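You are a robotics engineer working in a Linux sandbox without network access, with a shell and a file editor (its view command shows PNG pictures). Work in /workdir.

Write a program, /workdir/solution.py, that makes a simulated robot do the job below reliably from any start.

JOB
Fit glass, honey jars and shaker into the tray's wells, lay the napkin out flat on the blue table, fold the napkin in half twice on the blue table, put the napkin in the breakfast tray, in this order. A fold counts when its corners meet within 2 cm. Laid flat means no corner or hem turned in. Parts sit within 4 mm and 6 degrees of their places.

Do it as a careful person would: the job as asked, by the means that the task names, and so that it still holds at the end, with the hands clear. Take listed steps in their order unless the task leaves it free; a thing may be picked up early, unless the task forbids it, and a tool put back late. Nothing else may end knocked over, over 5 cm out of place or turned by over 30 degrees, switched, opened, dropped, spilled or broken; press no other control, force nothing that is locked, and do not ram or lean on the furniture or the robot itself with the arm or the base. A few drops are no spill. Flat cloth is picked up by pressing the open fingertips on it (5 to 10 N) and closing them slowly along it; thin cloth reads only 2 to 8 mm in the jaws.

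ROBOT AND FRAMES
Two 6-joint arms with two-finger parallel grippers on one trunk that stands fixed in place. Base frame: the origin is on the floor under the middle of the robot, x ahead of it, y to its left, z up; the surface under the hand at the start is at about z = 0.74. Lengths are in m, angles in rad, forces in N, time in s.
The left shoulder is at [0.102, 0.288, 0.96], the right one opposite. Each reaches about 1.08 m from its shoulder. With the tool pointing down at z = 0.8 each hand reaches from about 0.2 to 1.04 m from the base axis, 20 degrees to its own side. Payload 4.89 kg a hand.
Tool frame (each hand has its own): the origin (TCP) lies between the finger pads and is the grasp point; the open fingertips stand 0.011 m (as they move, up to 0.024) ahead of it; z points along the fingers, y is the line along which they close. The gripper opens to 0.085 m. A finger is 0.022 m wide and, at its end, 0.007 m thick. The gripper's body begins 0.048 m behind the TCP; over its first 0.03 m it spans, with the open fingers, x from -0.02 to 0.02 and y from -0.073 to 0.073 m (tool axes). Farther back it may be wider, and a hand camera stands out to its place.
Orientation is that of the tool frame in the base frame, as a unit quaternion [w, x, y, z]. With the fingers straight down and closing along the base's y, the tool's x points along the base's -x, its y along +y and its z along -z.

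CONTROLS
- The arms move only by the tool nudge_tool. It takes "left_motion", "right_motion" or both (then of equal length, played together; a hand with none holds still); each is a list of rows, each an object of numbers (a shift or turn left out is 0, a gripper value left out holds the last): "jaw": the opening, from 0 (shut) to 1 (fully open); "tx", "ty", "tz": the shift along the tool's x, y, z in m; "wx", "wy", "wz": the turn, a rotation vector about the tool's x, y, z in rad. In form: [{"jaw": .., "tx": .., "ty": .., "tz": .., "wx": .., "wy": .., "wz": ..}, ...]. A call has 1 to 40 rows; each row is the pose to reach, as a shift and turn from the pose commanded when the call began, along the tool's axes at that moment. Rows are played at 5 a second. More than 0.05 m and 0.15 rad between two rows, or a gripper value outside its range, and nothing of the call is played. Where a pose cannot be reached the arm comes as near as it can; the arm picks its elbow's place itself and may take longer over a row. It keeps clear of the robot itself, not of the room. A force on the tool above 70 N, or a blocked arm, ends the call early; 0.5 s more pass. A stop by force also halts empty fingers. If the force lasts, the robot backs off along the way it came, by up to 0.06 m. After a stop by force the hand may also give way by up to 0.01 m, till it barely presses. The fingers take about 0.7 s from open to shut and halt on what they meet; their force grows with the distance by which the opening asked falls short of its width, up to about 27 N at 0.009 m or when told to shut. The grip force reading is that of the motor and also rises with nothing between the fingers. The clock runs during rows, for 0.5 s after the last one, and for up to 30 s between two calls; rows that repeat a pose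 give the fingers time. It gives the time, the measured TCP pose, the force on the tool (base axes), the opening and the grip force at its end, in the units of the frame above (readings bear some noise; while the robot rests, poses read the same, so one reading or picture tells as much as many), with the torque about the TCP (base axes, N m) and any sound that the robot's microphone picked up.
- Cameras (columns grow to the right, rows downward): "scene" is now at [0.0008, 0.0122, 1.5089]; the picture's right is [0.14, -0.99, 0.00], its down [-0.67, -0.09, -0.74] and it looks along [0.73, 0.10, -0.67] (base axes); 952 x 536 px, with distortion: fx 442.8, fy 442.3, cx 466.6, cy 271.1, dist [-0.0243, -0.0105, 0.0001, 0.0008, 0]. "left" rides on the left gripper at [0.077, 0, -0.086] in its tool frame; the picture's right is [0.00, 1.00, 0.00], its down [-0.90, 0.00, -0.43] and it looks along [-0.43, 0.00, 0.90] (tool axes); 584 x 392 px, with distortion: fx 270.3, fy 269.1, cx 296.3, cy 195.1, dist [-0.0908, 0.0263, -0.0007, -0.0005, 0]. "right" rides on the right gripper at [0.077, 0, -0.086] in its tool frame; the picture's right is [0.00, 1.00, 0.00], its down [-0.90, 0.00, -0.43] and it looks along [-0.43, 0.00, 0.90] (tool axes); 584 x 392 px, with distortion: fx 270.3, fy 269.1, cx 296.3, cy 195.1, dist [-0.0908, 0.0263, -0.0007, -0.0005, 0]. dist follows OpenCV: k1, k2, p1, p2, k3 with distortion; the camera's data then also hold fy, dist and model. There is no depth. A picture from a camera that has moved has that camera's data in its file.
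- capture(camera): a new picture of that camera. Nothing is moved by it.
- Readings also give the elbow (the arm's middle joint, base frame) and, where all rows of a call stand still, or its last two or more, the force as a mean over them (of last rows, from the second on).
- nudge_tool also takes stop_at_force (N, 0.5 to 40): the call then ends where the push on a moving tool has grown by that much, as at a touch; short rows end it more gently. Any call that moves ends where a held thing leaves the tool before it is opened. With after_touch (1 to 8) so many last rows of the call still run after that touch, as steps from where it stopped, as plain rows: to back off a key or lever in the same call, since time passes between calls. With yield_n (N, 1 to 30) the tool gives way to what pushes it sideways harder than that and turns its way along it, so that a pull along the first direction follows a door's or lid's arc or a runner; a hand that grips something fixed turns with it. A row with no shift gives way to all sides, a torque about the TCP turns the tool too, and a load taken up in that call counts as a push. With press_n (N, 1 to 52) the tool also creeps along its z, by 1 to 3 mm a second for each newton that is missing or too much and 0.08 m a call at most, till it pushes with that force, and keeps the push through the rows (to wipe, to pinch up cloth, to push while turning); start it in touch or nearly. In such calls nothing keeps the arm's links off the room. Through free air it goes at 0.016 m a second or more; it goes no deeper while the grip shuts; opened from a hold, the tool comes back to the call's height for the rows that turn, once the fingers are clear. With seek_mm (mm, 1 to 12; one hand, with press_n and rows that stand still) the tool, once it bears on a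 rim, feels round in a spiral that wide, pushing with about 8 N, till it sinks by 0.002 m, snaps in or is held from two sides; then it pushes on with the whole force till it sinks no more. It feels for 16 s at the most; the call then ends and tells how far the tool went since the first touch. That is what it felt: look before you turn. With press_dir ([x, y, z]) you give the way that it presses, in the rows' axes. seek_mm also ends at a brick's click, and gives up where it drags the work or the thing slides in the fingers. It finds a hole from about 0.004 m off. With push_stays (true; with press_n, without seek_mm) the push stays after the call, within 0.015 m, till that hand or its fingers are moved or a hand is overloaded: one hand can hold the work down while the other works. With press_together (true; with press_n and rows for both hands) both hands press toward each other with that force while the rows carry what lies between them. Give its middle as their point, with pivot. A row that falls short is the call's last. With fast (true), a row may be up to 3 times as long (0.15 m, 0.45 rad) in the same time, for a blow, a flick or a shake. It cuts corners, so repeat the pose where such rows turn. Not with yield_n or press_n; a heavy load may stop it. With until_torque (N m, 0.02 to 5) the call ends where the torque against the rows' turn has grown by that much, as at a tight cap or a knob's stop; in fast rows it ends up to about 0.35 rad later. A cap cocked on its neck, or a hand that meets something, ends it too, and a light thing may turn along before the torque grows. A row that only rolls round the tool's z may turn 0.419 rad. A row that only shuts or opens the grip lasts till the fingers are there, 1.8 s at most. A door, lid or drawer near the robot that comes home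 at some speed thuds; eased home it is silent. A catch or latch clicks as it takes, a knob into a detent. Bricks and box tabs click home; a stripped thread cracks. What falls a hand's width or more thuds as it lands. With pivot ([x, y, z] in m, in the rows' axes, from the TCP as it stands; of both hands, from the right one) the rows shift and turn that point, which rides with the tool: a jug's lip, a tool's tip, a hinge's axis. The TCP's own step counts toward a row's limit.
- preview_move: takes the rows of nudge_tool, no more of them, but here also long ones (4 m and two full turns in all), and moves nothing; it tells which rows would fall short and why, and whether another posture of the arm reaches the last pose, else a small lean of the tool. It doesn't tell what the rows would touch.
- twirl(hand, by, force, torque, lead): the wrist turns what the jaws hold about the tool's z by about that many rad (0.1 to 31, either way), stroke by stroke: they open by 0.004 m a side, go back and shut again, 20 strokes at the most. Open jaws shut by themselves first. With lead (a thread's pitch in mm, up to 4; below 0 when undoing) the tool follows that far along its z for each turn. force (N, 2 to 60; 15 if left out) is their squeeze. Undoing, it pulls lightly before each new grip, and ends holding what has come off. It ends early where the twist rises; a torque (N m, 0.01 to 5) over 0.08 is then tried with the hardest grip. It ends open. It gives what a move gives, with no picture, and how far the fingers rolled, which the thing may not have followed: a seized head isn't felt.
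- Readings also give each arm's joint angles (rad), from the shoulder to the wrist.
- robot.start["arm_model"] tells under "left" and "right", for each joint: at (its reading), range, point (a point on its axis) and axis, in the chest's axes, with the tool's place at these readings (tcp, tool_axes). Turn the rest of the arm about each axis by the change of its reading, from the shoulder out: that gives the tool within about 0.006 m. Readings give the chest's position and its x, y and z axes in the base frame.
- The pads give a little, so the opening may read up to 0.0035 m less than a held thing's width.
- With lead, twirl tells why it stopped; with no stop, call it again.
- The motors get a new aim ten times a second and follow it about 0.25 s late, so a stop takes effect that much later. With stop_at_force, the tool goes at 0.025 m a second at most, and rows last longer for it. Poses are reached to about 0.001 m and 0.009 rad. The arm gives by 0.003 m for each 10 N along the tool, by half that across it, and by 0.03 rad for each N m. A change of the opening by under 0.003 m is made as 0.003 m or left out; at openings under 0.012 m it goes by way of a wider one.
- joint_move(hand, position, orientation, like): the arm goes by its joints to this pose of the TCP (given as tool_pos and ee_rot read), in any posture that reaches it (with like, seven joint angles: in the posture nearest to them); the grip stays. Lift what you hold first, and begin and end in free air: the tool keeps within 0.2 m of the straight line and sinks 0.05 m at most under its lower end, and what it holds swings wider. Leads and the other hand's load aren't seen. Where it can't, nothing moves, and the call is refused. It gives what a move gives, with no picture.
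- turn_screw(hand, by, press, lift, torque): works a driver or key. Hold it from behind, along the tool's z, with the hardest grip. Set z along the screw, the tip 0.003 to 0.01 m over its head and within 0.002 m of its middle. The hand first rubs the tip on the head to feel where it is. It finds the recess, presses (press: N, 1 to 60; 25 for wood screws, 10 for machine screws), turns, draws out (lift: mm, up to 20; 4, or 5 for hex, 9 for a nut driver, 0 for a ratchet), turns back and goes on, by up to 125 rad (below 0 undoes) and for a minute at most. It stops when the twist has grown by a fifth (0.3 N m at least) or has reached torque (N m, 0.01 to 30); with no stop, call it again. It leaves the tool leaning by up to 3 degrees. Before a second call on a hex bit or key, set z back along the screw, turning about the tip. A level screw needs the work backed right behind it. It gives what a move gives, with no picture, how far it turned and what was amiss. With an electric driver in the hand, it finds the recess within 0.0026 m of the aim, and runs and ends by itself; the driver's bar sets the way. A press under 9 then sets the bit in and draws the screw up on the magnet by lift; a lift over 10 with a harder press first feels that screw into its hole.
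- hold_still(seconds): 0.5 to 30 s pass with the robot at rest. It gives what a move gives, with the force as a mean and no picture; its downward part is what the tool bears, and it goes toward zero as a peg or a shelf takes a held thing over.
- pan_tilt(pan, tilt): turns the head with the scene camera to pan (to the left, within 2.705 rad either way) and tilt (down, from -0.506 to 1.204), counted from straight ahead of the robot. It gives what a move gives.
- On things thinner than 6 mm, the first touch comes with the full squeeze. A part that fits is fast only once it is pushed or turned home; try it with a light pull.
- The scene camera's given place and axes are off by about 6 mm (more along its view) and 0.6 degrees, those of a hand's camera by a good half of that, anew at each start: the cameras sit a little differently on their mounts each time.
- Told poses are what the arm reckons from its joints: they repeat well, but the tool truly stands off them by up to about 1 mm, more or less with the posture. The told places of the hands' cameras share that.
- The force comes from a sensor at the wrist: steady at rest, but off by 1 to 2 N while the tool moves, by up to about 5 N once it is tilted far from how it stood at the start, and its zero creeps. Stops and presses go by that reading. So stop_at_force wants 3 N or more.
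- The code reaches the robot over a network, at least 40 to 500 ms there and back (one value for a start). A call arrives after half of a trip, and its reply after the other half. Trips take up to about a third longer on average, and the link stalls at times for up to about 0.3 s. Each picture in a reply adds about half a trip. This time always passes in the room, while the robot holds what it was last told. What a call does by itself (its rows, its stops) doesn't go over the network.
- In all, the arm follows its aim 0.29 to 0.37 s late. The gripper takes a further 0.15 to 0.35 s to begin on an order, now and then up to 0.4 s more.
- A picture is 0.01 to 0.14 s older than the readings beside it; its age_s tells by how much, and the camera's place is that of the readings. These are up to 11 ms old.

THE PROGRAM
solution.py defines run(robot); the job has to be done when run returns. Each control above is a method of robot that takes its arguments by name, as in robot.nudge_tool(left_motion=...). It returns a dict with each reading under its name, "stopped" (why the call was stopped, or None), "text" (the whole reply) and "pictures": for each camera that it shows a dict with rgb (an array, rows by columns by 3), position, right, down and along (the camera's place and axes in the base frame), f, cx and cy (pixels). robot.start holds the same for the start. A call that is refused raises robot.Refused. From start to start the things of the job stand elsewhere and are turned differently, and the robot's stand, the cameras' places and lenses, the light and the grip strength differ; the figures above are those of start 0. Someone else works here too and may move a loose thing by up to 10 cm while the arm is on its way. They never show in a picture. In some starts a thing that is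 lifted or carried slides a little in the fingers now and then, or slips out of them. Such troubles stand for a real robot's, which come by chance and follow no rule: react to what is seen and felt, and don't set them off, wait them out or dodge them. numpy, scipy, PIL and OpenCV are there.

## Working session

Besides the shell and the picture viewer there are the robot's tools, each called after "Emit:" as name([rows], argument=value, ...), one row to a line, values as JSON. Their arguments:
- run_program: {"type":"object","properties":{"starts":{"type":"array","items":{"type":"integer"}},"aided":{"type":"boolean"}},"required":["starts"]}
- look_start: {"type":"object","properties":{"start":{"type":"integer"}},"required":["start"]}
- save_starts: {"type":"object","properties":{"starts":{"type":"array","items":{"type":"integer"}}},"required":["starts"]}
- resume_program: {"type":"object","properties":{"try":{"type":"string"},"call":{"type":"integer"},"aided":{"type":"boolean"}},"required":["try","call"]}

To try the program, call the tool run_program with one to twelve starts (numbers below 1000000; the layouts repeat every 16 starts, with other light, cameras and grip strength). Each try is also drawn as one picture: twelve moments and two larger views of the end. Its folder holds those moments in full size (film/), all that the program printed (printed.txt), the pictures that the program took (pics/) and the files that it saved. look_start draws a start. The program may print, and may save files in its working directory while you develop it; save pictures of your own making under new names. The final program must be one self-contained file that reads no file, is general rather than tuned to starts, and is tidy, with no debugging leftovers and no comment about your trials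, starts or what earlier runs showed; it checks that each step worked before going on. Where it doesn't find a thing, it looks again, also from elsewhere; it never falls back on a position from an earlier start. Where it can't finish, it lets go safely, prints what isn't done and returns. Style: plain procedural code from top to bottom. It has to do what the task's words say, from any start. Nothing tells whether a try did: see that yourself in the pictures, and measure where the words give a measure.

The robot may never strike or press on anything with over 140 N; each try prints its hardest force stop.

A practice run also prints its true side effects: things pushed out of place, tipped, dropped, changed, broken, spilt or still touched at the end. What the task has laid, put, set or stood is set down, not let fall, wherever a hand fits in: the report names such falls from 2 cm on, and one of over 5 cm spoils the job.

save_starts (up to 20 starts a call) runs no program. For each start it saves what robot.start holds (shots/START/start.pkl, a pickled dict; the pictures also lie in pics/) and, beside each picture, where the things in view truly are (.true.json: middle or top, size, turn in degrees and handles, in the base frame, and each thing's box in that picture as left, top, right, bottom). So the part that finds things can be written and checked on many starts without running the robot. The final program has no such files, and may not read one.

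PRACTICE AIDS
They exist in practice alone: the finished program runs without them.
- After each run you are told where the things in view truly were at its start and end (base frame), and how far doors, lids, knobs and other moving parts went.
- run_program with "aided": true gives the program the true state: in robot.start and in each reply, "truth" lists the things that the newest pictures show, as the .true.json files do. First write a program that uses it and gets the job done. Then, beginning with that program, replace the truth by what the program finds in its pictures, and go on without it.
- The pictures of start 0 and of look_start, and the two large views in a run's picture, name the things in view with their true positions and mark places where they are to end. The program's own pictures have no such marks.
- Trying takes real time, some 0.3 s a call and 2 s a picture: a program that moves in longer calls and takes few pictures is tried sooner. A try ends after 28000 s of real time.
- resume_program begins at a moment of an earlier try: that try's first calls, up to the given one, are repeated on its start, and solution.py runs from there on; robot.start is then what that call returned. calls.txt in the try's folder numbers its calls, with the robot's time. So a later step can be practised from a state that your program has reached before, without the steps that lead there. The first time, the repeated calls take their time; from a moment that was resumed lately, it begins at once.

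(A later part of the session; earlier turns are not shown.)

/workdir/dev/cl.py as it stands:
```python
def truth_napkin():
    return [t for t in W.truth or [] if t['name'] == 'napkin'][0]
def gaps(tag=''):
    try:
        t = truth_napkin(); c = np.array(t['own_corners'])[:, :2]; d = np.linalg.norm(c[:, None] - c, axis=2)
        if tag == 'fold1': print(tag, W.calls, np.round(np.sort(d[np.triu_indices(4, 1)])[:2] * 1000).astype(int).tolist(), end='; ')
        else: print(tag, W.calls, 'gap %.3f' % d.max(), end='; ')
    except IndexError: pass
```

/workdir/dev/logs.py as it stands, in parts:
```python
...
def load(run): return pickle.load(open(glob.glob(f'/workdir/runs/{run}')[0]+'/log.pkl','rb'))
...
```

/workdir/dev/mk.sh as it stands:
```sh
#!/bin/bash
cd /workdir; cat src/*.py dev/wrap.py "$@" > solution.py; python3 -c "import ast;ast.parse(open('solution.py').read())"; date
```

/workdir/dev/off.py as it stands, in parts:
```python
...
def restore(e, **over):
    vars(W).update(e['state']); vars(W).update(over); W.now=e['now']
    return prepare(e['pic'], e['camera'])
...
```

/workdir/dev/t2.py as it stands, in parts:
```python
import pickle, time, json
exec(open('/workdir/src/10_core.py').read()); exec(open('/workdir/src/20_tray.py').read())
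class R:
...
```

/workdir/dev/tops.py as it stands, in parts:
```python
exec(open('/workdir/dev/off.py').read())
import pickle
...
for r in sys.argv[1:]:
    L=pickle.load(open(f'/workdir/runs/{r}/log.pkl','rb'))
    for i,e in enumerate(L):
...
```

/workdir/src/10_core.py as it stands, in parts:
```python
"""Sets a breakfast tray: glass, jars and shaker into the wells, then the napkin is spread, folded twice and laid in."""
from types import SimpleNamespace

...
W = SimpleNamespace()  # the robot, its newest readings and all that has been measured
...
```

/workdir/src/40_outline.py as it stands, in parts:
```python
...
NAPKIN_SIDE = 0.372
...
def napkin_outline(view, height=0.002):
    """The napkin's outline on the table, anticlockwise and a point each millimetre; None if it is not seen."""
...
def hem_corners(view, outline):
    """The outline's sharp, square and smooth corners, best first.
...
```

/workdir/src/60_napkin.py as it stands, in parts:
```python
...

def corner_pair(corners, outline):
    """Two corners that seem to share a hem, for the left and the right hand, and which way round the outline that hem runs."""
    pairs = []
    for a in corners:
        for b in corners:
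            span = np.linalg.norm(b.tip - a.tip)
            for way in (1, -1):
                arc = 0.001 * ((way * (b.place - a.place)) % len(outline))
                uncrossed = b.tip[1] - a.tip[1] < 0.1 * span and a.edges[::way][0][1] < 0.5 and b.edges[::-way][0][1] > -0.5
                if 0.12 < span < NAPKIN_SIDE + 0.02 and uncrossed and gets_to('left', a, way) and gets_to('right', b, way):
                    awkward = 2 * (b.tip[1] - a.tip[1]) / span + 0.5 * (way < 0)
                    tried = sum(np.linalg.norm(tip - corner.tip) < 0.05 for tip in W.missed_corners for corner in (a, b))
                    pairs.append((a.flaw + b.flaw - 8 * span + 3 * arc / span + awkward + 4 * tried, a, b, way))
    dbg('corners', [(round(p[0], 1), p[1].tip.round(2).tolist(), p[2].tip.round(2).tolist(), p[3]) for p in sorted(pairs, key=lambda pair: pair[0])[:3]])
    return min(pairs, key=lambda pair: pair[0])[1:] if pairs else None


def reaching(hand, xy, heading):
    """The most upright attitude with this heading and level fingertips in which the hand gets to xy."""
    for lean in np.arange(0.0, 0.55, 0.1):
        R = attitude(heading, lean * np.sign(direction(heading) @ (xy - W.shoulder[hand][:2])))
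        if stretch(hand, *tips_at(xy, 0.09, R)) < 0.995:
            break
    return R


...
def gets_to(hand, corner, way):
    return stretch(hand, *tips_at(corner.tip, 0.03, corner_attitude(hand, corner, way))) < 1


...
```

View /workdir/v/a.png

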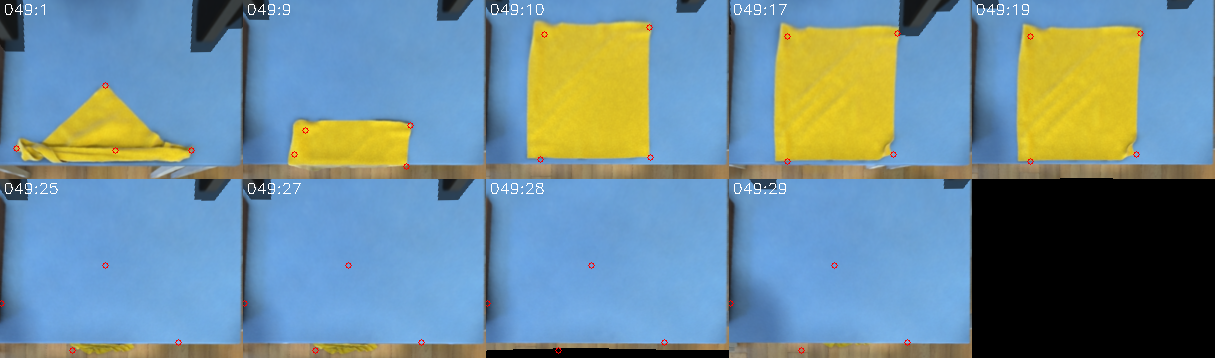

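```bash
cd /workdir; python3 - <<'E'
f='src/60_napkin.py'; s=open(f).read()
a=s.index('def corner_pair'); b=s.index('def reaching')
s=s[:a]+'''def corner_pair(corners, outline):
    """Two corners that seem to share a hem, for the left and the right hand, and which way round the outline that hem runs."""
    pairs = []
    for a, b, way in product(corners, corners, (1, -1)):
        span, arc = np.linalg.norm(b.tip - a.tip), 0.001 * ((way * (b.place - a.place)) % len(outline))
        uncrossed = b.tip[1] - a.tip[1] < 0.1 * span and a.edges[::way][0][1] < 0.5 and b.edges[::-way][0][1] > -0.5
        if 0.12 < span < NAPKIN_SIDE + 0.02 and uncrossed and gets_to('left', a, way) and gets_to('right', b, way):
            awkward = 2 * (b.tip[1] - a.tip[1]) / span + 0.5 * (way < 0)
            doubtful = 2.5 * (arc < NAPKIN_SIDE - 0.025 and arc < 1.05 * span)
            doubtful += 4 * sum(np.linalg.norm(tip - corner.tip) < 0.05 for tip in W.missed_corners for corner in (a, b))
            pairs.append((a.flaw + b.flaw - 8 * span + 3 * arc / span + awkward + doubtful, a, b, way))
    dbg('corners', [(round(p[0], 1), p[1].tip.round(2).tolist(), p[2].tip.round(2).tolist(), p[3]) for p in sorted(pairs, key=lambda pair: pair[0])[:3]])
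    return min(pairs, key=lambda pair: pair[0])[1:] if pairs else None


'''+s[b:]
open(f,'w').write(s)
f='src/10_core.py'; s=open(f).read()
s=s.replace("from types import SimpleNamespace","from itertools import product\nfrom types import SimpleNamespace")
open(f,'w').write(s)
E
cat > dev/t9.py <<'E'
exec(open('/workdir/dev/off.py').read())
import pickle
def dbg(*a): print(d[-11:],i,re.sub(r'np.float64|0(?=\.)| ','',str(a[1])))
import re
for d in sorted(glob.glob('/workdir/runs/03[678]*')+glob.glob('/workdir/runs/041*')+glob.glob('/workdir/runs/049*')):
    L=pickle.load(open(d+'/log.pkl','rb'))
    for i,e in enumerate(L):
        if e['tag'].startswith('look_at_napkin<lay_flat') and (i==10 if '049' in d else True):
            v=restore(e,missed_corners=[]); o=napkin_outline(v); corner_pair(hem_corners(v,o),o); break
E
python3 dev/t9.py | cut -c1-130; dev/mk.sh dev/cl.py
```

```text
036_start10 44 [((4.5),[.71,-.01],[.84,-.22],1),((6.6),[.71,-.01],[.84,-.22],-1),((7.2),[.94,-.08],[.84,-.22],-1)]
036_start11 44 [((4.6),[.7,-.0],[.84,-.22],1),((6.7),[.7,-.0],[.84,-.22],-1),((7.2),[.94,-.08],[.84,-.22],-1)]
/036_start2 47 [((5.3),[.71,-.0],[.84,-.22],1),((7.4),[.71,-.0],[.84,-.22],-1),((7.7),[.94,-.08],[.84,-.22],-1)]
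/036_start3 44 [((4.9),[.71,-.01],[.84,-.22],1),((7.0),[.71,-.01],[.84,-.22],-1),((7.5),[.94,-.08],[.84,-.22],-1)]
/037_start1 56 [((4.4),[.7,-.0],[.84,-.22],1),((6.5),[.7,-.0],[.84,-.22],-1),((6.7),[.94,-.08],[.84,-.22],-1)]
037_start12 44 [((4.0),[.71,-.0],[.84,-.22],1),((6.1),[.71,-.0],[.84,-.22],-1),((7.0),[.94,-.08],[.84,-.22],-1)]
037_start14 47 [((4.7),[.71,-.0],[.84,-.22],1),((6.8),[.71,-.0],[.84,-.22],-1),((7.1),[.94,-.08],[.84,-.22],-1)]
037_start18 47 [((4.9),[.71,-.0],[.84,-.22],1),((7.0),[.71,-.0],[.84,-.22],-1),((7.8),[.71,-.0],[.88,-.2],1)]
/037_start4 49 [((5.1),[.7,-.0],[.84,-.22],1),((7.2),[.7,-.0],[.84,-.22],-1),((7.5),[.94,-.08],[.84,-.22],-1)]
/037_start5 51 [((4.8),[.71,-.0],[.84,-.22],1),((6.9),[.71,-.0],[.84,-.22],-1),((7.6),[.71,-.0],[.88,-.21],1)]
038_start18 47 [((4.5),[.71,-.0],[.84,-.22],1),((6.6),[.71,-.0],[.84,-.22],-1),((7.2),[.71,-.0],[.88,-.21],1)]
/038_start6 44 [((4.4),[.7,-.0],[.84,-.22],1),((6.5),[.7,-.0],[.84,-.22],-1),((7.8),[.7,-.0],[.88,-.21],1)]
/038_start7 44 [((4.2),[.71,-.0],[.84,-.22],1),((6.3),[.71,-.0],[.84,-.22],-1),((7.1),[.94,-.08],[.84,-.22],-1)]
/038_start8 62 [((4.1),[.71,-.0],[.84,-.22],1),((6.2),[.71,-.0],[.84,-.22],-1),((7.2),[.94,-.08],[.84,-.22],-1)]
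/038_start9 57 [((4.3),[.71,-.01],[.84,-.23],1),((6.4),[.71,-.01],[.84,-.23],-1),((7.0),[.94,-.08],[.84,-.23],-1)]
041_start16 49 [((4.7),[.71,-.0],[.84,-.22],1),((6.8),[.71,-.0],[.84,-.22],-1),((7.8),[.71,-.0],[.88,-.21],1)]
041_start17 47 [((4.6),[.7,-.01],[.84,-.22],1),((6.6),[.7,-.01],[.84,-.22],-1),((7.4),[.94,-.09],[.84,-.22],-1)]
041_start19 44 [((4.9),[.71,-.0],[.84,-.22],1),((7.0),[.71,-.0],[.84,-.22],-1),((7.5),[.94,-.08],[.84,-.22],-1)]
041_start20 55 [((4.8),[.71,-.0],[.84,-.22],1),((6.9),[.71,-.0],[.84,-.22],-1),((7.2),[.94,-.08],[.84,-.22],-1)]
041_start21 44 [((4.7),[.7,-.01],[.84,-.23],1),((6.8),[.7,-.01],[.84,-.23],-1),((7.0),[.94,-.09],[.84,-.23],-1)]
041_start22 44 [((5.1),[.7,-.01],[.84,-.22],1),((7.2),[.7,-.01],[.84,-.22],-1),((7.7),[.94,-.08],[.84,-.22],-1)]
041_start23 47 [((5.0),[.71,-.0],[.84,-.22],1),((7.1),[.71,-.0],[.84,-.22],-1),((7.9),[.94,-.08],[.84,-.22],-1)]
041_start24 43 [((4.3),[.71,-.01],[.84,-.23],1),((6.4),[.71,-.01],[.84,-.23],-1),((7.7),[.71,-.01],[.88,-.21],1)]
/049_start7 10 [((3.4),[.62,.18],[.62,-.16],1),((5.9),[1.0,.16],[.99,-.16],-1),((7.9),[.62,.18],[.62,-.16],-1)]
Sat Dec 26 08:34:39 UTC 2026
```

Emit:
run_program(starts=[25,26,27,28,29,30,31,34,32,33,35,36], aided=true)

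```text
start 25: the program ran to its end; ended at 639 s after 376 calls; force stops 0; side effects: none; picture: runs/051_start25/film.png
truly, at the start (base frame, m): breakfast tray middle [0.835, 0.414, 0.755], turned 178.0 degrees; juice glass middle [0.907, 0.229, 0.783], turned -87.0 degrees; honey jar middle [0.769, 0.229, 0.77], turned -97.0 degrees; honey jar middle [0.925, 0.145, 0.77], turned -122.0 degrees; salt shaker middle [0.882, 0.056, 0.773], turned -97.0 degrees; napkin middle [0.823, -0.12, 0.759], its own corners [[0.855, -0.084, 0.74], [0.915, -0.179, 0.743], [0.846, -0.227, 0.741], [0.706, -0.003, 0.742]], 25% lying open; blue table top [0.89, 0.1, 0.74], turned 0.0 degrees; breakfast tray top [0.797, 0.415, 0.746], turned 178.0 degrees
truly, at the end (base frame, m): breakfast tray middle [0.835, 0.414, 0.755], turned 178.0 degrees; juice glass middle [0.954, 0.325, 0.789], turned -86.0 degrees; honey jar middle [0.955, 0.391, 0.776], turned 158.0 degrees; honey jar middle [0.955, 0.453, 0.776], turned -119.0 degrees; salt shaker middle [0.958, 0.508, 0.779], turned -14.0 degrees; napkin middle [0.792, 0.413, 0.748], its own corners [[0.699, 0.324, 0.748], [0.701, 0.325, 0.749], [0.699, 0.328, 0.749], [0.7, 0.326, 0.747]], 26% lying open; blue table top [0.89, 0.1, 0.74], turned 0.0 degrees; breakfast tray top [0.797, 0.415, 0.746], turned 178.0 degrees
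truly, parts that move: back right burner knob turns from 0 (shut) to 180 (open) degrees: 0 at the start, 0 to 0 on the way, 0 at the end
items 140; flat 305; fold1 329 [0, 5]; fold2 353 gap 0.007; tray 375 gap 0.004; The job is done.

start 26: the program ran to its end; ended at 374 s after 233 calls; force stops 0; side effects: none; picture: runs/051_start26/film.png
truly, at the start (base frame, m): breakfast tray middle [0.849, 0.423, 0.755], turned 179.0 degrees; juice glass middle [0.928, 0.219, 0.783], turned -78.0 degrees; honey jar middle [0.786, 0.233, 0.77], turned -89.0 degrees; honey jar middle [0.88, 0.125, 0.77], turned -86.0 degrees; salt shaker middle [0.804, 0.103, 0.773], turned -109.0 degrees; napkin middle [0.823, -0.12, 0.759], its own corners [[0.855, -0.084, 0.74], [0.915, -0.179, 0.743], [0.846, -0.227, 0.741], [0.706, -0.003, 0.742]], 25% lying open; blue table top [0.89, 0.1, 0.74], turned 0.0 degrees; breakfast tray top [0.811, 0.423, 0.746], turned 179.0 degrees
truly, at the end (base frame, m): breakfast tray middle [0.851, 0.43, 0.755], turned 178.0 degrees; juice glass middle [0.97, 0.341, 0.789], turned -74.0 degrees; honey jar middle [0.97, 0.408, 0.776], turned -136.0 degrees; honey jar middle [0.972, 0.47, 0.776], turned -25.0 degrees; salt shaker middle [0.975, 0.523, 0.779], turned -22.0 degrees; napkin middle [0.808, 0.429, 0.749], its own corners [[0.716, 0.339, 0.747], [0.712, 0.345, 0.75], [0.714, 0.341, 0.75], [0.722, 0.338, 0.748]], 26% lying open; blue table top [0.89, 0.1, 0.74], turned 0.0 degrees; breakfast tray top [0.813, 0.431, 0.746], turned 178.0 degrees
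truly, parts that move: back right burner knob turns from 0 (shut) to 180 (open) degrees: 0 at the start, 0 to 0 on the way, 0 at the end
items 128; flat 162; fold1 186 [4, 10]; fold2 210 gap 0.014; tray 232 gap 0.012; The job is done.

start 27: the program ran to its end; ended at 358 s after 210 calls; force stops 0; side effects: none; picture: runs/051_start27/film.png
truly, at the start (base frame, m): breakfast tray middle [0.807, 0.425, 0.755], turned -180.0 degrees; juice glass middle [0.916, 0.215, 0.783], turned -68.0 degrees; honey jar middle [0.751, 0.196, 0.77], turned -76.0 degrees; honey jar middle [0.927, 0.135, 0.77], turned -78.0 degrees; salt shaker middle [0.861, 0.067, 0.773], turned -66.0 degrees; napkin middle [0.823, -0.12, 0.759], its own corners [[0.855, -0.084, 0.74], [0.915, -0.179, 0.743], [0.846, -0.227, 0.741], [0.706, -0.003, 0.742]], 25% lying open; blue table top [0.89, 0.1, 0.74], turned 0.0 degrees; breakfast tray top [0.769, 0.424, 0.746], turned -180.0 degrees
truly, at the end (base frame, m): breakfast tray middle [0.807, 0.425, 0.755], turned -180.0 degrees; juice glass middle [0.929, 0.339, 0.789], turned -60.0 degrees; honey jar middle [0.928, 0.406, 0.776], turned -111.0 degrees; honey jar middle [0.928, 0.467, 0.776], turned -110.0 degrees; salt shaker middle [0.926, 0.523, 0.779], turned 32.0 degrees; napkin middle [0.763, 0.424, 0.748], its own corners [[0.672, 0.338, 0.747], [0.666, 0.341, 0.749], [0.667, 0.337, 0.748], [0.672, 0.337, 0.747]], 26% lying open; blue table top [0.89, 0.1, 0.74], turned 0.0 degrees; breakfast tray top [0.769, 0.424, 0.746], turned -180.0 degrees
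truly, parts that move: back right burner knob turns from 0 (shut) to 180 (open) degrees: 0 at the start, 0 to 0 on the way, 0 at the end
items 105; flat 139; fold1 163 [3, 7]; fold2 187 gap 0.012; tray 209 gap 0.007; The job is done.

start 28: the program ran to its end; ended at 360 s after 211 calls; force stops 0; side effects: none; picture: runs/051_start28/film.png
truly, at the start (base frame, m): breakfast tray middle [0.855, 0.424, 0.755], turned -179.0 degrees; juice glass middle [0.898, 0.229, 0.783], turned -100.0 degrees; honey jar middle [0.807, 0.215, 0.77], turned -91.0 degrees; honey jar middle [0.904, 0.089, 0.77], turned -142.0 degrees; salt shaker middle [0.784, 0.147, 0.773], turned -65.0 degrees; napkin middle [0.823, -0.12, 0.759], its own corners [[0.855, -0.084, 0.74], [0.915, -0.179, 0.743], [0.846, -0.227, 0.741], [0.706, -0.003, 0.742]], 25% lying open; blue table top [0.89, 0.1, 0.74], turned 0.0 degrees; breakfast tray top [0.817, 0.423, 0.746], turned -179.0 degrees; burner grate middle [0.684, 0.877, 0.965], turned 0.0 degrees
truly, at the end (base frame, m): breakfast tray middle [0.855, 0.424, 0.755], turned -179.0 degrees; juice glass middle [0.977, 0.34, 0.789], turned -94.0 degrees; honey jar middle [0.975, 0.406, 0.776], turned -108.0 degrees; honey jar middle [0.975, 0.468, 0.776], turned -68.0 degrees; salt shaker middle [0.973, 0.524, 0.779], turned 21.0 degrees; napkin middle [0.809, 0.421, 0.748], its own corners [[0.717, 0.334, 0.747], [0.715, 0.338, 0.749], [0.715, 0.333, 0.748], [0.72, 0.332, 0.747]], 26% lying open; blue table top [0.89, 0.1, 0.74], turned 0.0 degrees; breakfast tray top [0.817, 0.423, 0.746], turned -179.0 degrees
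truly, parts that move: back right burner knob turns from 0 (shut) to 180 (open) degrees: 0 at the start, 0 to 0 on the way, 0 at the end
items 106; flat 140; fold1 164 [4, 6]; fold2 188 gap 0.007; tray 210 gap 0.008; The job is done.

start 29: the program ran to its end; ended at 353 s after 208 calls; force stops 0; side effects: none; picture: runs/051_start29/film.png
truly, at the start (base frame, m): breakfast tray middle [0.82, 0.413, 0.755], turned -176.0 degrees; juice glass middle [0.926, 0.216, 0.783], turned -89.0 degrees; honey jar middle [0.819, 0.229, 0.77], turned -86.0 degrees; honey jar middle [0.906, 0.118, 0.77], turned -108.0 degrees; salt shaker middle [0.758, 0.17, 0.773], turned -61.0 degrees; napkin middle [0.823, -0.12, 0.759], its own corners [[0.855, -0.084, 0.74], [0.915, -0.179, 0.743], [0.846, -0.227, 0.741], [0.706, -0.003, 0.742]], 25% lying open; blue table top [0.89, 0.1, 0.74], turned 0.0 degrees; breakfast tray top [0.782, 0.41, 0.746], turned -176.0 degrees
truly, at the end (base frame, m): breakfast tray middle [0.82, 0.413, 0.755], turned -176.0 degrees; juice glass middle [0.947, 0.334, 0.789], turned -84.0 degrees; honey jar middle [0.942, 0.4, 0.776], turned -81.0 degrees; honey jar middle [0.937, 0.461, 0.776], turned -137.0 degrees; salt shaker middle [0.934, 0.518, 0.779], turned 25.0 degrees; napkin middle [0.777, 0.409, 0.748], its own corners [[0.691, 0.318, 0.747], [0.686, 0.321, 0.751], [0.687, 0.317, 0.747], [0.693, 0.317, 0.747]], 25% lying open; blue table top [0.89, 0.1, 0.74], turned 0.0 degrees; breakfast tray top [0.782, 0.41, 0.746], turned -176.0 degrees
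truly, parts that move: back right burner knob turns from 0 (shut) to 180 (open) degrees: 0 at the start, 0 to 0 on the way, 0 at the end
items 103; flat 137; fold1 161 [4, 7]; fold2 185 gap 0.011; tray 207 gap 0.008; The job is done.

start 30: the program ran to its end; ended at 450 s after 240 calls; force stops 0; side effects: none; picture: runs/051_start30/film.png
truly, at the start (base frame, m): breakfast tray middle [0.861, 0.432, 0.755], turned 180.0 degrees; juice glass middle [0.914, 0.222, 0.783], turned -99.0 degrees; honey jar middle [0.805, 0.25, 0.77], turned -79.0 degrees; honey jar middle [0.881, 0.122, 0.77], turned -98.0 degrees; salt shaker middle [0.814, 0.178, 0.773], turned -62.0 degrees; napkin middle [0.823, -0.12, 0.759], its own corners [[0.855, -0.084, 0.74], [0.915, -0.179, 0.743], [0.846, -0.227, 0.741], [0.706, -0.003, 0.742]], 25% lying open; blue table top [0.89, 0.1, 0.74], turned 0.0 degrees; breakfast tray top [0.823, 0.432, 0.746], turned 180.0 degrees
truly, at the end (base frame, m): breakfast tray middle [0.785, 0.445, 0.755], turned 180.0 degrees; juice glass middle [0.906, 0.359, 0.789], turned -87.0 degrees; honey jar middle [0.906, 0.426, 0.776], turned -125.0 degrees; honey jar middle [0.906, 0.487, 0.776], turned 24.0 degrees; salt shaker middle [0.906, 0.543, 0.779], turned 24.0 degrees; napkin middle [0.745, 0.446, 0.748], its own corners [[0.657, 0.356, 0.747], [0.655, 0.357, 0.749], [0.653, 0.354, 0.748], [0.658, 0.355, 0.747]], 25% lying open; blue table top [0.89, 0.1, 0.74], turned 0.0 degrees; breakfast tray top [0.747, 0.446, 0.746], turned 180.0 degrees
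truly, parts that move: back right burner knob turns from 0 (shut) to 180 (open) degrees: 0 at the start, 0 to 0 on the way, 0 at the end; front right burner knob turns from 0 (shut) to 180 (open) degrees: 0 at the start, 0 to 0 on the way, 0 at the end
items 135; flat 169; fold1 193 [5, 7]; fold2 217 gap 0.006; tray 239 gap 0.005; The job is done.

start 31: the program ran to its end; ended at 351 s after 211 calls; force stops 0; side effects: none; picture: runs/051_start31/film.png
truly, at the start (base frame, m): breakfast tray middle [0.835, 0.431, 0.755], turned 179.0 degrees; juice glass middle [0.932, 0.21, 0.783], turned -94.0 degrees; honey jar middle [0.818, 0.206, 0.77], turned -85.0 degrees; honey jar middle [0.895, 0.095, 0.77], turned -102.0 degrees; salt shaker middle [0.829, 0.111, 0.773], turned -97.0 degrees; napkin middle [0.823, -0.12, 0.759], its own corners [[0.855, -0.084, 0.74], [0.915, -0.179, 0.743], [0.846, -0.227, 0.741], [0.706, -0.003, 0.742]], 25% lying open; blue table top [0.89, 0.1, 0.74], turned 0.0 degrees; breakfast tray top [0.797, 0.432, 0.746], turned 179.0 degrees
truly, at the end (base frame, m): breakfast tray middle [0.835, 0.431, 0.755], turned 179.0 degrees; juice glass middle [0.955, 0.343, 0.789], turned -89.0 degrees; honey jar middle [0.955, 0.412, 0.776], turned -130.0 degrees; honey jar middle [0.957, 0.472, 0.776], turned -28.0 degrees; salt shaker middle [0.957, 0.527, 0.779], turned -6.0 degrees; napkin middle [0.795, 0.433, 0.748], its own corners [[0.708, 0.343, 0.747], [0.704, 0.342, 0.749], [0.705, 0.339, 0.748], [0.71, 0.342, 0.747]], 25% lying open; blue table top [0.89, 0.1, 0.74], turned 0.0 degrees; breakfast tray top [0.797, 0.432, 0.746], turned 179.0 degrees
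truly, parts that move: back right burner knob turns from 0 (shut) to 180 (open) degrees: 0 at the start, 0 to 0 on the way, 0 at the end
items 106; flat 140; fold1 164 [4, 4]; fold2 188 gap 0.008; tray 210 gap 0.006; The job is done.

start 34: the program ran to its end; ended at 467 s after 257 calls; force stops 0; side effects: none; picture: runs/051_start34/film.png
truly, at the start (base frame, m): breakfast tray middle [0.929, 0.425, 0.755], turned -178.0 degrees; juice glass middle [0.927, 0.227, 0.783], turned -107.0 degrees; honey jar middle [0.836, 0.25, 0.77], turned -87.0 degrees; honey jar middle [0.882, 0.143, 0.77], turned -139.0 degrees; salt shaker middle [0.767, 0.15, 0.773], turned -91.0 degrees; napkin middle [0.823, -0.12, 0.759], its own corners [[0.855, -0.084, 0.74], [0.915, -0.179, 0.743], [0.846, -0.227, 0.741], [0.706, -0.003, 0.742]], 25% lying open; blue table top [0.89, 0.1, 0.74], turned 0.0 degrees; breakfast tray top [0.891, 0.424, 0.746], turned -178.0 degrees
truly, at the end (base frame, m): breakfast tray middle [0.928, 0.43, 0.755], turned -179.0 degrees; juice glass middle [1.05, 0.346, 0.789], turned -103.0 degrees; honey jar middle [1.049, 0.414, 0.776], turned -127.0 degrees; honey jar middle [1.048, 0.475, 0.776], turned -118.0 degrees; salt shaker middle [1.046, 0.531, 0.779], turned -75.0 degrees; napkin middle [0.884, 0.431, 0.748], its own corners [[0.801, 0.34, 0.747], [0.79, 0.343, 0.749], [0.79, 0.339, 0.748], [0.797, 0.339, 0.748]], 26% lying open; blue table top [0.89, 0.1, 0.74], turned 0.0 degrees; breakfast tray top [0.89, 0.429, 0.746], turned -179.0 degrees
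truly, parts that move: back right burner knob turns from 0 (shut) to 180 (open) degrees: 0 at the start, 0 to 0 on the way, 0 at the end
items 146; flat 186; fold1 210 [4, 5]; fold2 234 gap 0.013; tray 256 gap 0.011; The job is done.

start 32: the program ran to its end; ended at 353 s after 218 calls; force stops 0; side effects: none; picture: runs/051_start32/film.png
truly, at the start (base frame, m): breakfast tray middle [0.878, 0.423, 0.755], turned -180.0 degrees; juice glass middle [0.939, 0.218, 0.783], turned -108.0 degrees; honey jar middle [0.807, 0.239, 0.77], turned -107.0 degrees; honey jar middle [0.906, 0.116, 0.77], turned -121.0 degrees; salt shaker middle [0.81, 0.12, 0.773], turned -73.0 degrees; napkin middle [0.823, -0.12, 0.759], its own corners [[0.855, -0.084, 0.74], [0.915, -0.179, 0.743], [0.846, -0.227, 0.741], [0.706, -0.003, 0.742]], 25% lying open; blue table top [0.89, 0.1, 0.74], turned 0.0 degrees; breakfast tray top [0.84, 0.423, 0.746], turned -180.0 degrees
truly, at the end (base frame, m): breakfast tray middle [0.877, 0.43, 0.755], turned -180.0 degrees; juice glass middle [0.999, 0.345, 0.789], turned -102.0 degrees; honey jar middle [0.998, 0.413, 0.776], turned -153.0 degrees; honey jar middle [0.996, 0.474, 0.776], turned -52.0 degrees; salt shaker middle [0.997, 0.529, 0.779], turned 2.0 degrees; napkin middle [0.834, 0.428, 0.749], its own corners [[0.745, 0.336, 0.747], [0.743, 0.34, 0.75], [0.742, 0.338, 0.749], [0.751, 0.334, 0.747]], 26% lying open; blue table top [0.89, 0.1, 0.74], turned 0.0 degrees; breakfast tray top [0.839, 0.43, 0.746], turned -180.0 degrees
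truly, parts that move: back right burner knob turns from 0 (shut) to 180 (open) degrees: 0 at the start, 0 to 0 on the way, 0 at the end
items 113; flat 147; fold1 171 [3, 9]; fold2 195 gap 0.012; tray 217 gap 0.010; The job is done.

start 33: the program ran to its end; ended at 378 s after 217 calls; force stops 0; side effects: none; picture: runs/051_start33/film.png
truly, at the start (base frame, m): breakfast tray middle [0.824, 0.42, 0.755], turned -180.0 degrees; juice glass middle [0.888, 0.234, 0.783], turned -92.0 degrees; honey jar middle [0.807, 0.241, 0.77], turned -82.0 degrees; honey jar middle [0.872, 0.114, 0.77], turned -109.0 degrees; salt shaker middle [0.797, 0.173, 0.773], turned -79.0 degrees; napkin middle [0.823, -0.12, 0.759], its own corners [[0.855, -0.084, 0.74], [0.915, -0.179, 0.743], [0.846, -0.227, 0.741], [0.706, -0.003, 0.742]], 25% lying open; blue table top [0.89, 0.1, 0.74], turned 0.0 degrees; breakfast tray top [0.786, 0.42, 0.746], turned -180.0 degrees
truly, at the end (base frame, m): breakfast tray middle [0.879, 0.401, 0.755], turned 180.0 degrees; juice glass middle [1.0, 0.315, 0.789], turned -86.0 degrees; honey jar middle [1.0, 0.381, 0.776], turned -105.0 degrees; honey jar middle [1.0, 0.442, 0.776], turned -143.0 degrees; salt shaker middle [1.0, 0.498, 0.779], turned -62.0 degrees; napkin middle [0.837, 0.399, 0.748], its own corners [[0.749, 0.307, 0.747], [0.746, 0.313, 0.75], [0.746, 0.309, 0.749], [0.754, 0.306, 0.748]], 26% lying open; blue table top [0.89, 0.1, 0.74], turned 0.0 degrees; breakfast tray top [0.841, 0.402, 0.746], turned 180.0 degrees
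truly, parts that move: back right burner knob turns from 0 (shut) to 180 (open) degrees: 0 at the start, 0 to 0 on the way, 0 at the end
items 111; flat 146; fold1 170 [4, 9]; fold2 194 gap 0.011; tray 216 gap 0.011; The job is done.

start 35: the program ran to its end; ended at 453 s after 219 calls; force stops 0; side effects: none; picture: runs/051_start35/film.png
truly, at the start (base frame, m): breakfast tray middle [0.87, 0.425, 0.755], turned 179.0 degrees; juice glass middle [0.891, 0.237, 0.783], turned -89.0 degrees; honey jar middle [0.82, 0.222, 0.77], turned -90.0 degrees; honey jar middle [0.905, 0.093, 0.77], turned -81.0 degrees; salt shaker middle [0.785, 0.137, 0.773], turned -116.0 degrees; napkin middle [0.823, -0.12, 0.759], its own corners [[0.855, -0.084, 0.74], [0.915, -0.179, 0.743], [0.846, -0.227, 0.741], [0.706, -0.003, 0.742]], 25% lying open; blue table top [0.89, 0.1, 0.74], turned 0.0 degrees; breakfast tray top [0.832, 0.425, 0.746], turned 179.0 degrees
truly, at the end (base frame, m): breakfast tray middle [0.947, 0.445, 0.755], turned 179.0 degrees; juice glass middle [1.068, 0.358, 0.789], turned -83.0 degrees; honey jar middle [1.068, 0.425, 0.776], turned -107.0 degrees; honey jar middle [1.069, 0.486, 0.776], turned -63.0 degrees; salt shaker middle [1.068, 0.542, 0.779], turned -87.0 degrees; napkin middle [0.908, 0.443, 0.748], its own corners [[0.82, 0.35, 0.747], [0.817, 0.355, 0.749], [0.818, 0.351, 0.749], [0.823, 0.349, 0.747]], 25% lying open; blue table top [0.89, 0.1, 0.74], turned 0.0 degrees; breakfast tray top [0.909, 0.446, 0.746], turned 179.0 degrees
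truly, parts that move: back right burner knob turns from 0 (shut) to 180 (open) degrees: 0 at the start, 0 to 0 on the way, 0 at the end
items 114; flat 148; fold1 172 [2, 8]; fold2 196 gap 0.009; tray 218 gap 0.008; The job is done.

start 36: the program ran to its end; ended at 331 s after 208 calls; force stops 0; side effects: none; picture: runs/051_start36/film.png
truly, at the start (base frame, m): breakfast tray middle [0.84, 0.429, 0.755], turned -178.0 degrees; juice glass middle [0.951, 0.233, 0.783], turned -87.0 degrees; honey jar middle [0.777, 0.243, 0.77], turned -84.0 degrees; honey jar middle [0.871, 0.222, 0.77], turned -117.0 degrees; salt shaker middle [0.913, 0.113, 0.773], turned -59.0 degrees; napkin middle [0.823, -0.12, 0.759], its own corners [[0.855, -0.084, 0.74], [0.915, -0.179, 0.743], [0.846, -0.227, 0.741], [0.706, -0.003, 0.742]], 25% lying open; blue table top [0.89, 0.1, 0.74], turned 0.0 degrees; breakfast tray top [0.802, 0.427, 0.746], turned -178.0 degrees
truly, at the end (base frame, m): breakfast tray middle [0.84, 0.429, 0.755], turned -178.0 degrees; juice glass middle [0.964, 0.347, 0.789], turned -82.0 degrees; honey jar middle [0.962, 0.413, 0.776], turned -129.0 degrees; honey jar middle [0.958, 0.476, 0.776], turned -43.0 degrees; salt shaker middle [0.956, 0.531, 0.779], turned 33.0 degrees; napkin middle [0.798, 0.426, 0.748], its own corners [[0.716, 0.33, 0.747], [0.711, 0.337, 0.749], [0.71, 0.331, 0.748], [0.718, 0.33, 0.747]], 26% lying open; blue table top [0.89, 0.1, 0.74], turned 0.0 degrees; breakfast tray top [0.802, 0.427, 0.746], turned -178.0 degrees
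truly, parts that move: back right burner knob turns from 0 (shut) to 180 (open) degrees: 0 at the start, 0 to 0 on the way, 0 at the end
items 103; flat 137; fold1 161 [5, 7]; fold2 185 gap 0.011; tray 207 gap 0.010; The job is done.
```

```bash
cd /workdir && ls -la . src dev && wc -l src/*.py && cat dev/mk.sh dev/cl.py dev/q.sh dev/p.sh
```

```text
.:
total 112
drwxr-xr-x  10 agent agent  4096 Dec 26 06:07 .
drwxr-xr-x  22 root  root   4096 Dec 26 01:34 ..
drwxr-xr-x   2 agent agent  4096 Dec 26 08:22 dev
drwxr-xr-x   2 agent agent  4096 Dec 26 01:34 pics
drwxr-xr-x 104 agent agent  4096 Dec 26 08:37 runs
drwxr-xr-x  18 agent agent  4096 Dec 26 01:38 shots
-rw-r--r--   1 agent agent 72571 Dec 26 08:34 solution.py
drwxr-xr-x   2 agent agent  4096 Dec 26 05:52 src
drwxr-xr-x   2 agent agent  4096 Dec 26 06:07 src_bak_040
drwxr-xr-x   3 agent agent  4096 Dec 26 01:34 start0
drwxr-xr-x   2 agent agent  4096 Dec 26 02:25 v

dev:
total 236
drwxr-xr-x  2 agent agent 4096 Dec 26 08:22 .
drwxr-xr-x 10 agent agent 4096 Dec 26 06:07 ..
-rw-r--r--  1 agent agent 6385 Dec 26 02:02 base.py
-rw-r--r--  1 agent agent 1498 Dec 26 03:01 c1.py
-rw-r--r--  1 agent agent  472 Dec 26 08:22 c10.py
-rw-r--r--  1 agent agent 1495 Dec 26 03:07 c2.py
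-rw-r--r--  1 agent agent 1825 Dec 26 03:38 c3.py
-rw-r--r--  1 agent agent  243 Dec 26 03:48 c4.py
-rw-r--r--  1 agent agent  987 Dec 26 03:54 c5.py
-rw-r--r--  1 agent agent  251 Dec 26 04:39 c6.py
-rw-r--r--  1 agent agent  160 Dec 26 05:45 c7.py
-rw-r--r--  1 agent agent  318 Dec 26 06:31 c8.py
-rw-r--r--  1 agent agent  268 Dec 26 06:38 c9.py
-rw-r--r--  1 agent agent  451 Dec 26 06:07 cl.py
-rw-r--r--  1 agent agent  637 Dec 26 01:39 e1.py
-rw-r--r--  1 agent agent 1397 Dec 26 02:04 e10.py
-rw-r--r--  1 agent agent  632 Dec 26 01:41 e2.py
-rw-r--r--  1 agent agent  865 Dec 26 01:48 e3.py
-rw-r--r--  1 agent agent  793 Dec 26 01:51 e4.py
-rw-r--r--  1 agent agent  415 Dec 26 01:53 e5.py
-rw-r--r--  1 agent agent  717 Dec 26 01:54 e6.py
-rw-r--r--  1 agent agent  987 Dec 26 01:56 e7.py
-rw-r--r--  1 agent agent  440 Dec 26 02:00 e8.py
-rw-r--r--  1 agent agent  546 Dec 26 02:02 e9.py
-rw-r--r--  1 agent agent  947 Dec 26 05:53 ev.py
-rw-r--r--  1 agent agent 3768 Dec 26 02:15 geo.py
-rw-r--r--  1 agent agent 1010 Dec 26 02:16 geo2.py
-rw-r--r--  1 agent agent 1005 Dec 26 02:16 geo3.py
-rw-r--r--  1 agent agent  697 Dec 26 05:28 ik.py
-rwxr-xr-x  1 agent agent  306 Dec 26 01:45 last.sh
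-rw-r--r--  1 agent agent  721 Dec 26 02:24 logs.py
-rw-r--r--  1 agent agent  448 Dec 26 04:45 m_all.py
-rw-r--r--  1 agent agent  211 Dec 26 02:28 m_items.py
-rwxr-xr-x  1 agent agent  138 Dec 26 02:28 mk.sh
-rw-r--r--  1 agent agent  560 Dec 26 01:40 mont.py
-rw-r--r--  1 agent agent  595 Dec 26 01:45 mont2.py
-rw-r--r--  1 agent agent 1437 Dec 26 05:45 off.py
-rwxr-xr-x  1 agent agent  221 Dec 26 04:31 p.sh
-rwxr-xr-x  1 agent agent  561 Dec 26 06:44 q.sh
-rw-r--r--  1 agent agent  746 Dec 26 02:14 rect.py
-rwxr-xr-x  1 agent agent  892 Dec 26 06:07 res.sh
-rw-r--r--  1 agent agent  636 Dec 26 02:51 see.py
-rw-r--r--  1 agent agent  932 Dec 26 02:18 t1.py
-rw-r--r--  1 agent agent 1162 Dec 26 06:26 t10.py
-rw-r--r--  1 agent agent 1009 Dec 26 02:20 t2.py
-rw-r--r--  1 agent agent  896 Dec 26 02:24 t3.py
-rw-r--r--  1 agent agent 1453 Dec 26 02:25 t4.py
-rw-r--r--  1 agent agent 1323 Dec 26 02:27 t5.py
-rw-r--r--  1 agent agent 1542 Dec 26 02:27 t6.py
-rw-r--r--  1 agent agent 1018 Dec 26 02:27 t7.py
-rw-r--r--  1 agent agent  692 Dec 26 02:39 t8.py
-rw-r--r--  1 agent agent  529 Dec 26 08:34 t9.py
-rw-r--r--  1 agent agent  715 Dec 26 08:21 tops.py
-rwxr-xr-x  1 agent agent   55 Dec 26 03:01 v.sh
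-rw-r--r--  1 agent agent 1269 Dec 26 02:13 vis.py
-rw-r--r--  1 agent agent 2684 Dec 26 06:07 wrap.py
-rw-r--r--  1 agent agent 4537 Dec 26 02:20 x1.py

src:
total 88
drwxr-xr-x  2 agent agent  4096 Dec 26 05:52 .
drwxr-xr-x 10 agent agent  4096 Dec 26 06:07 ..
-rw-r--r--  1 agent agent 15628 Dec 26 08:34 10_core.py
-rw-r--r--  1 agent agent  6975 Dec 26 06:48 20_tray.py
-rw-r--r--  1 agent agent 16201 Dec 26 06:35 30_items.py
-rw-r--r--  1 agent agent  5934 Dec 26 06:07 40_outline.py
-rw-r--r--  1 agent agent  4124 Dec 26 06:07 50_handling.py
-rw-r--r--  1 agent agent 17697 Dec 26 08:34 60_napkin.py
-rw-r--r--  1 agent agent  2877 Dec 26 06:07 90_run.py
  343 src/10_core.py
  148 src/20_tray.py
  316 src/30_items.py
  121 src/40_outline.py
   85 src/50_handling.py
  339 src/60_napkin.py
   72 src/90_run.py
 1424 total
#!/bin/bash
cd /workdir; cat src/*.py dev/wrap.py "$@" > solution.py; python3 -c "import ast;ast.parse(open('solution.py').read())"; date
def truth_napkin():
    return [t for t in W.truth or [] if t['name'] == 'napkin'][0]
def gaps(tag=''):
    try:
        t = truth_napkin(); c = np.array(t['own_corners'])[:, :2]; d = np.linalg.norm(c[:, None] - c, axis=2)
        if tag == 'fold1': print(tag, W.calls, np.round(np.sort(d[np.triu_indices(4, 1)])[:2] * 1000).astype(int).tolist(), end='; ')
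        else: print(tag, W.calls, 'gap %.3f' % d.max(), end='; ')
    except IndexError: pass
#!/bin/bash
# q.sh run : the spreading part in short
cd /workdir; (grep -q '^edge table' runs/$1/dev.txt && sed -n '/^edge table/,/^edge \[/p' runs/$1/dev.txt || cat runs/$1/dev.txt) | grep -E "press t|^corner|shape|^edge [sh]|stopped|SHORT|PIC.*(look_at|hangs|lying_len)" | sed -E 's/, /,/g; s/0\././g; s/\{.press_n[^}]*\}//; s/array//g; s/np.float64//g; s/nudge //; s/ t [0-9.]+ / /; s/ ([lr]) \[\.[0-9,.-]*\] w/ \1/g; s/napkin open//; s/corners//; s/<[a-z_<]*//; s/^shape \[[^]]*\]/shape/; s/\{.stop_at.*/ST/' | cut -c1-125 | grep -v " ST$" | head -${2:-40}
#!/bin/bash
cd /workdir; r=${1:-$(ls runs | tail -1)}; grep -E "PIC|shape|corner|^edge|stopped|SHORT|Error|GIVE" runs/$r/dev.txt | sed -E 's/napkin open//; s/corners//; s/, /,/g; s/0\././g' | cut -c1-170 | tail -${2:-30}
```

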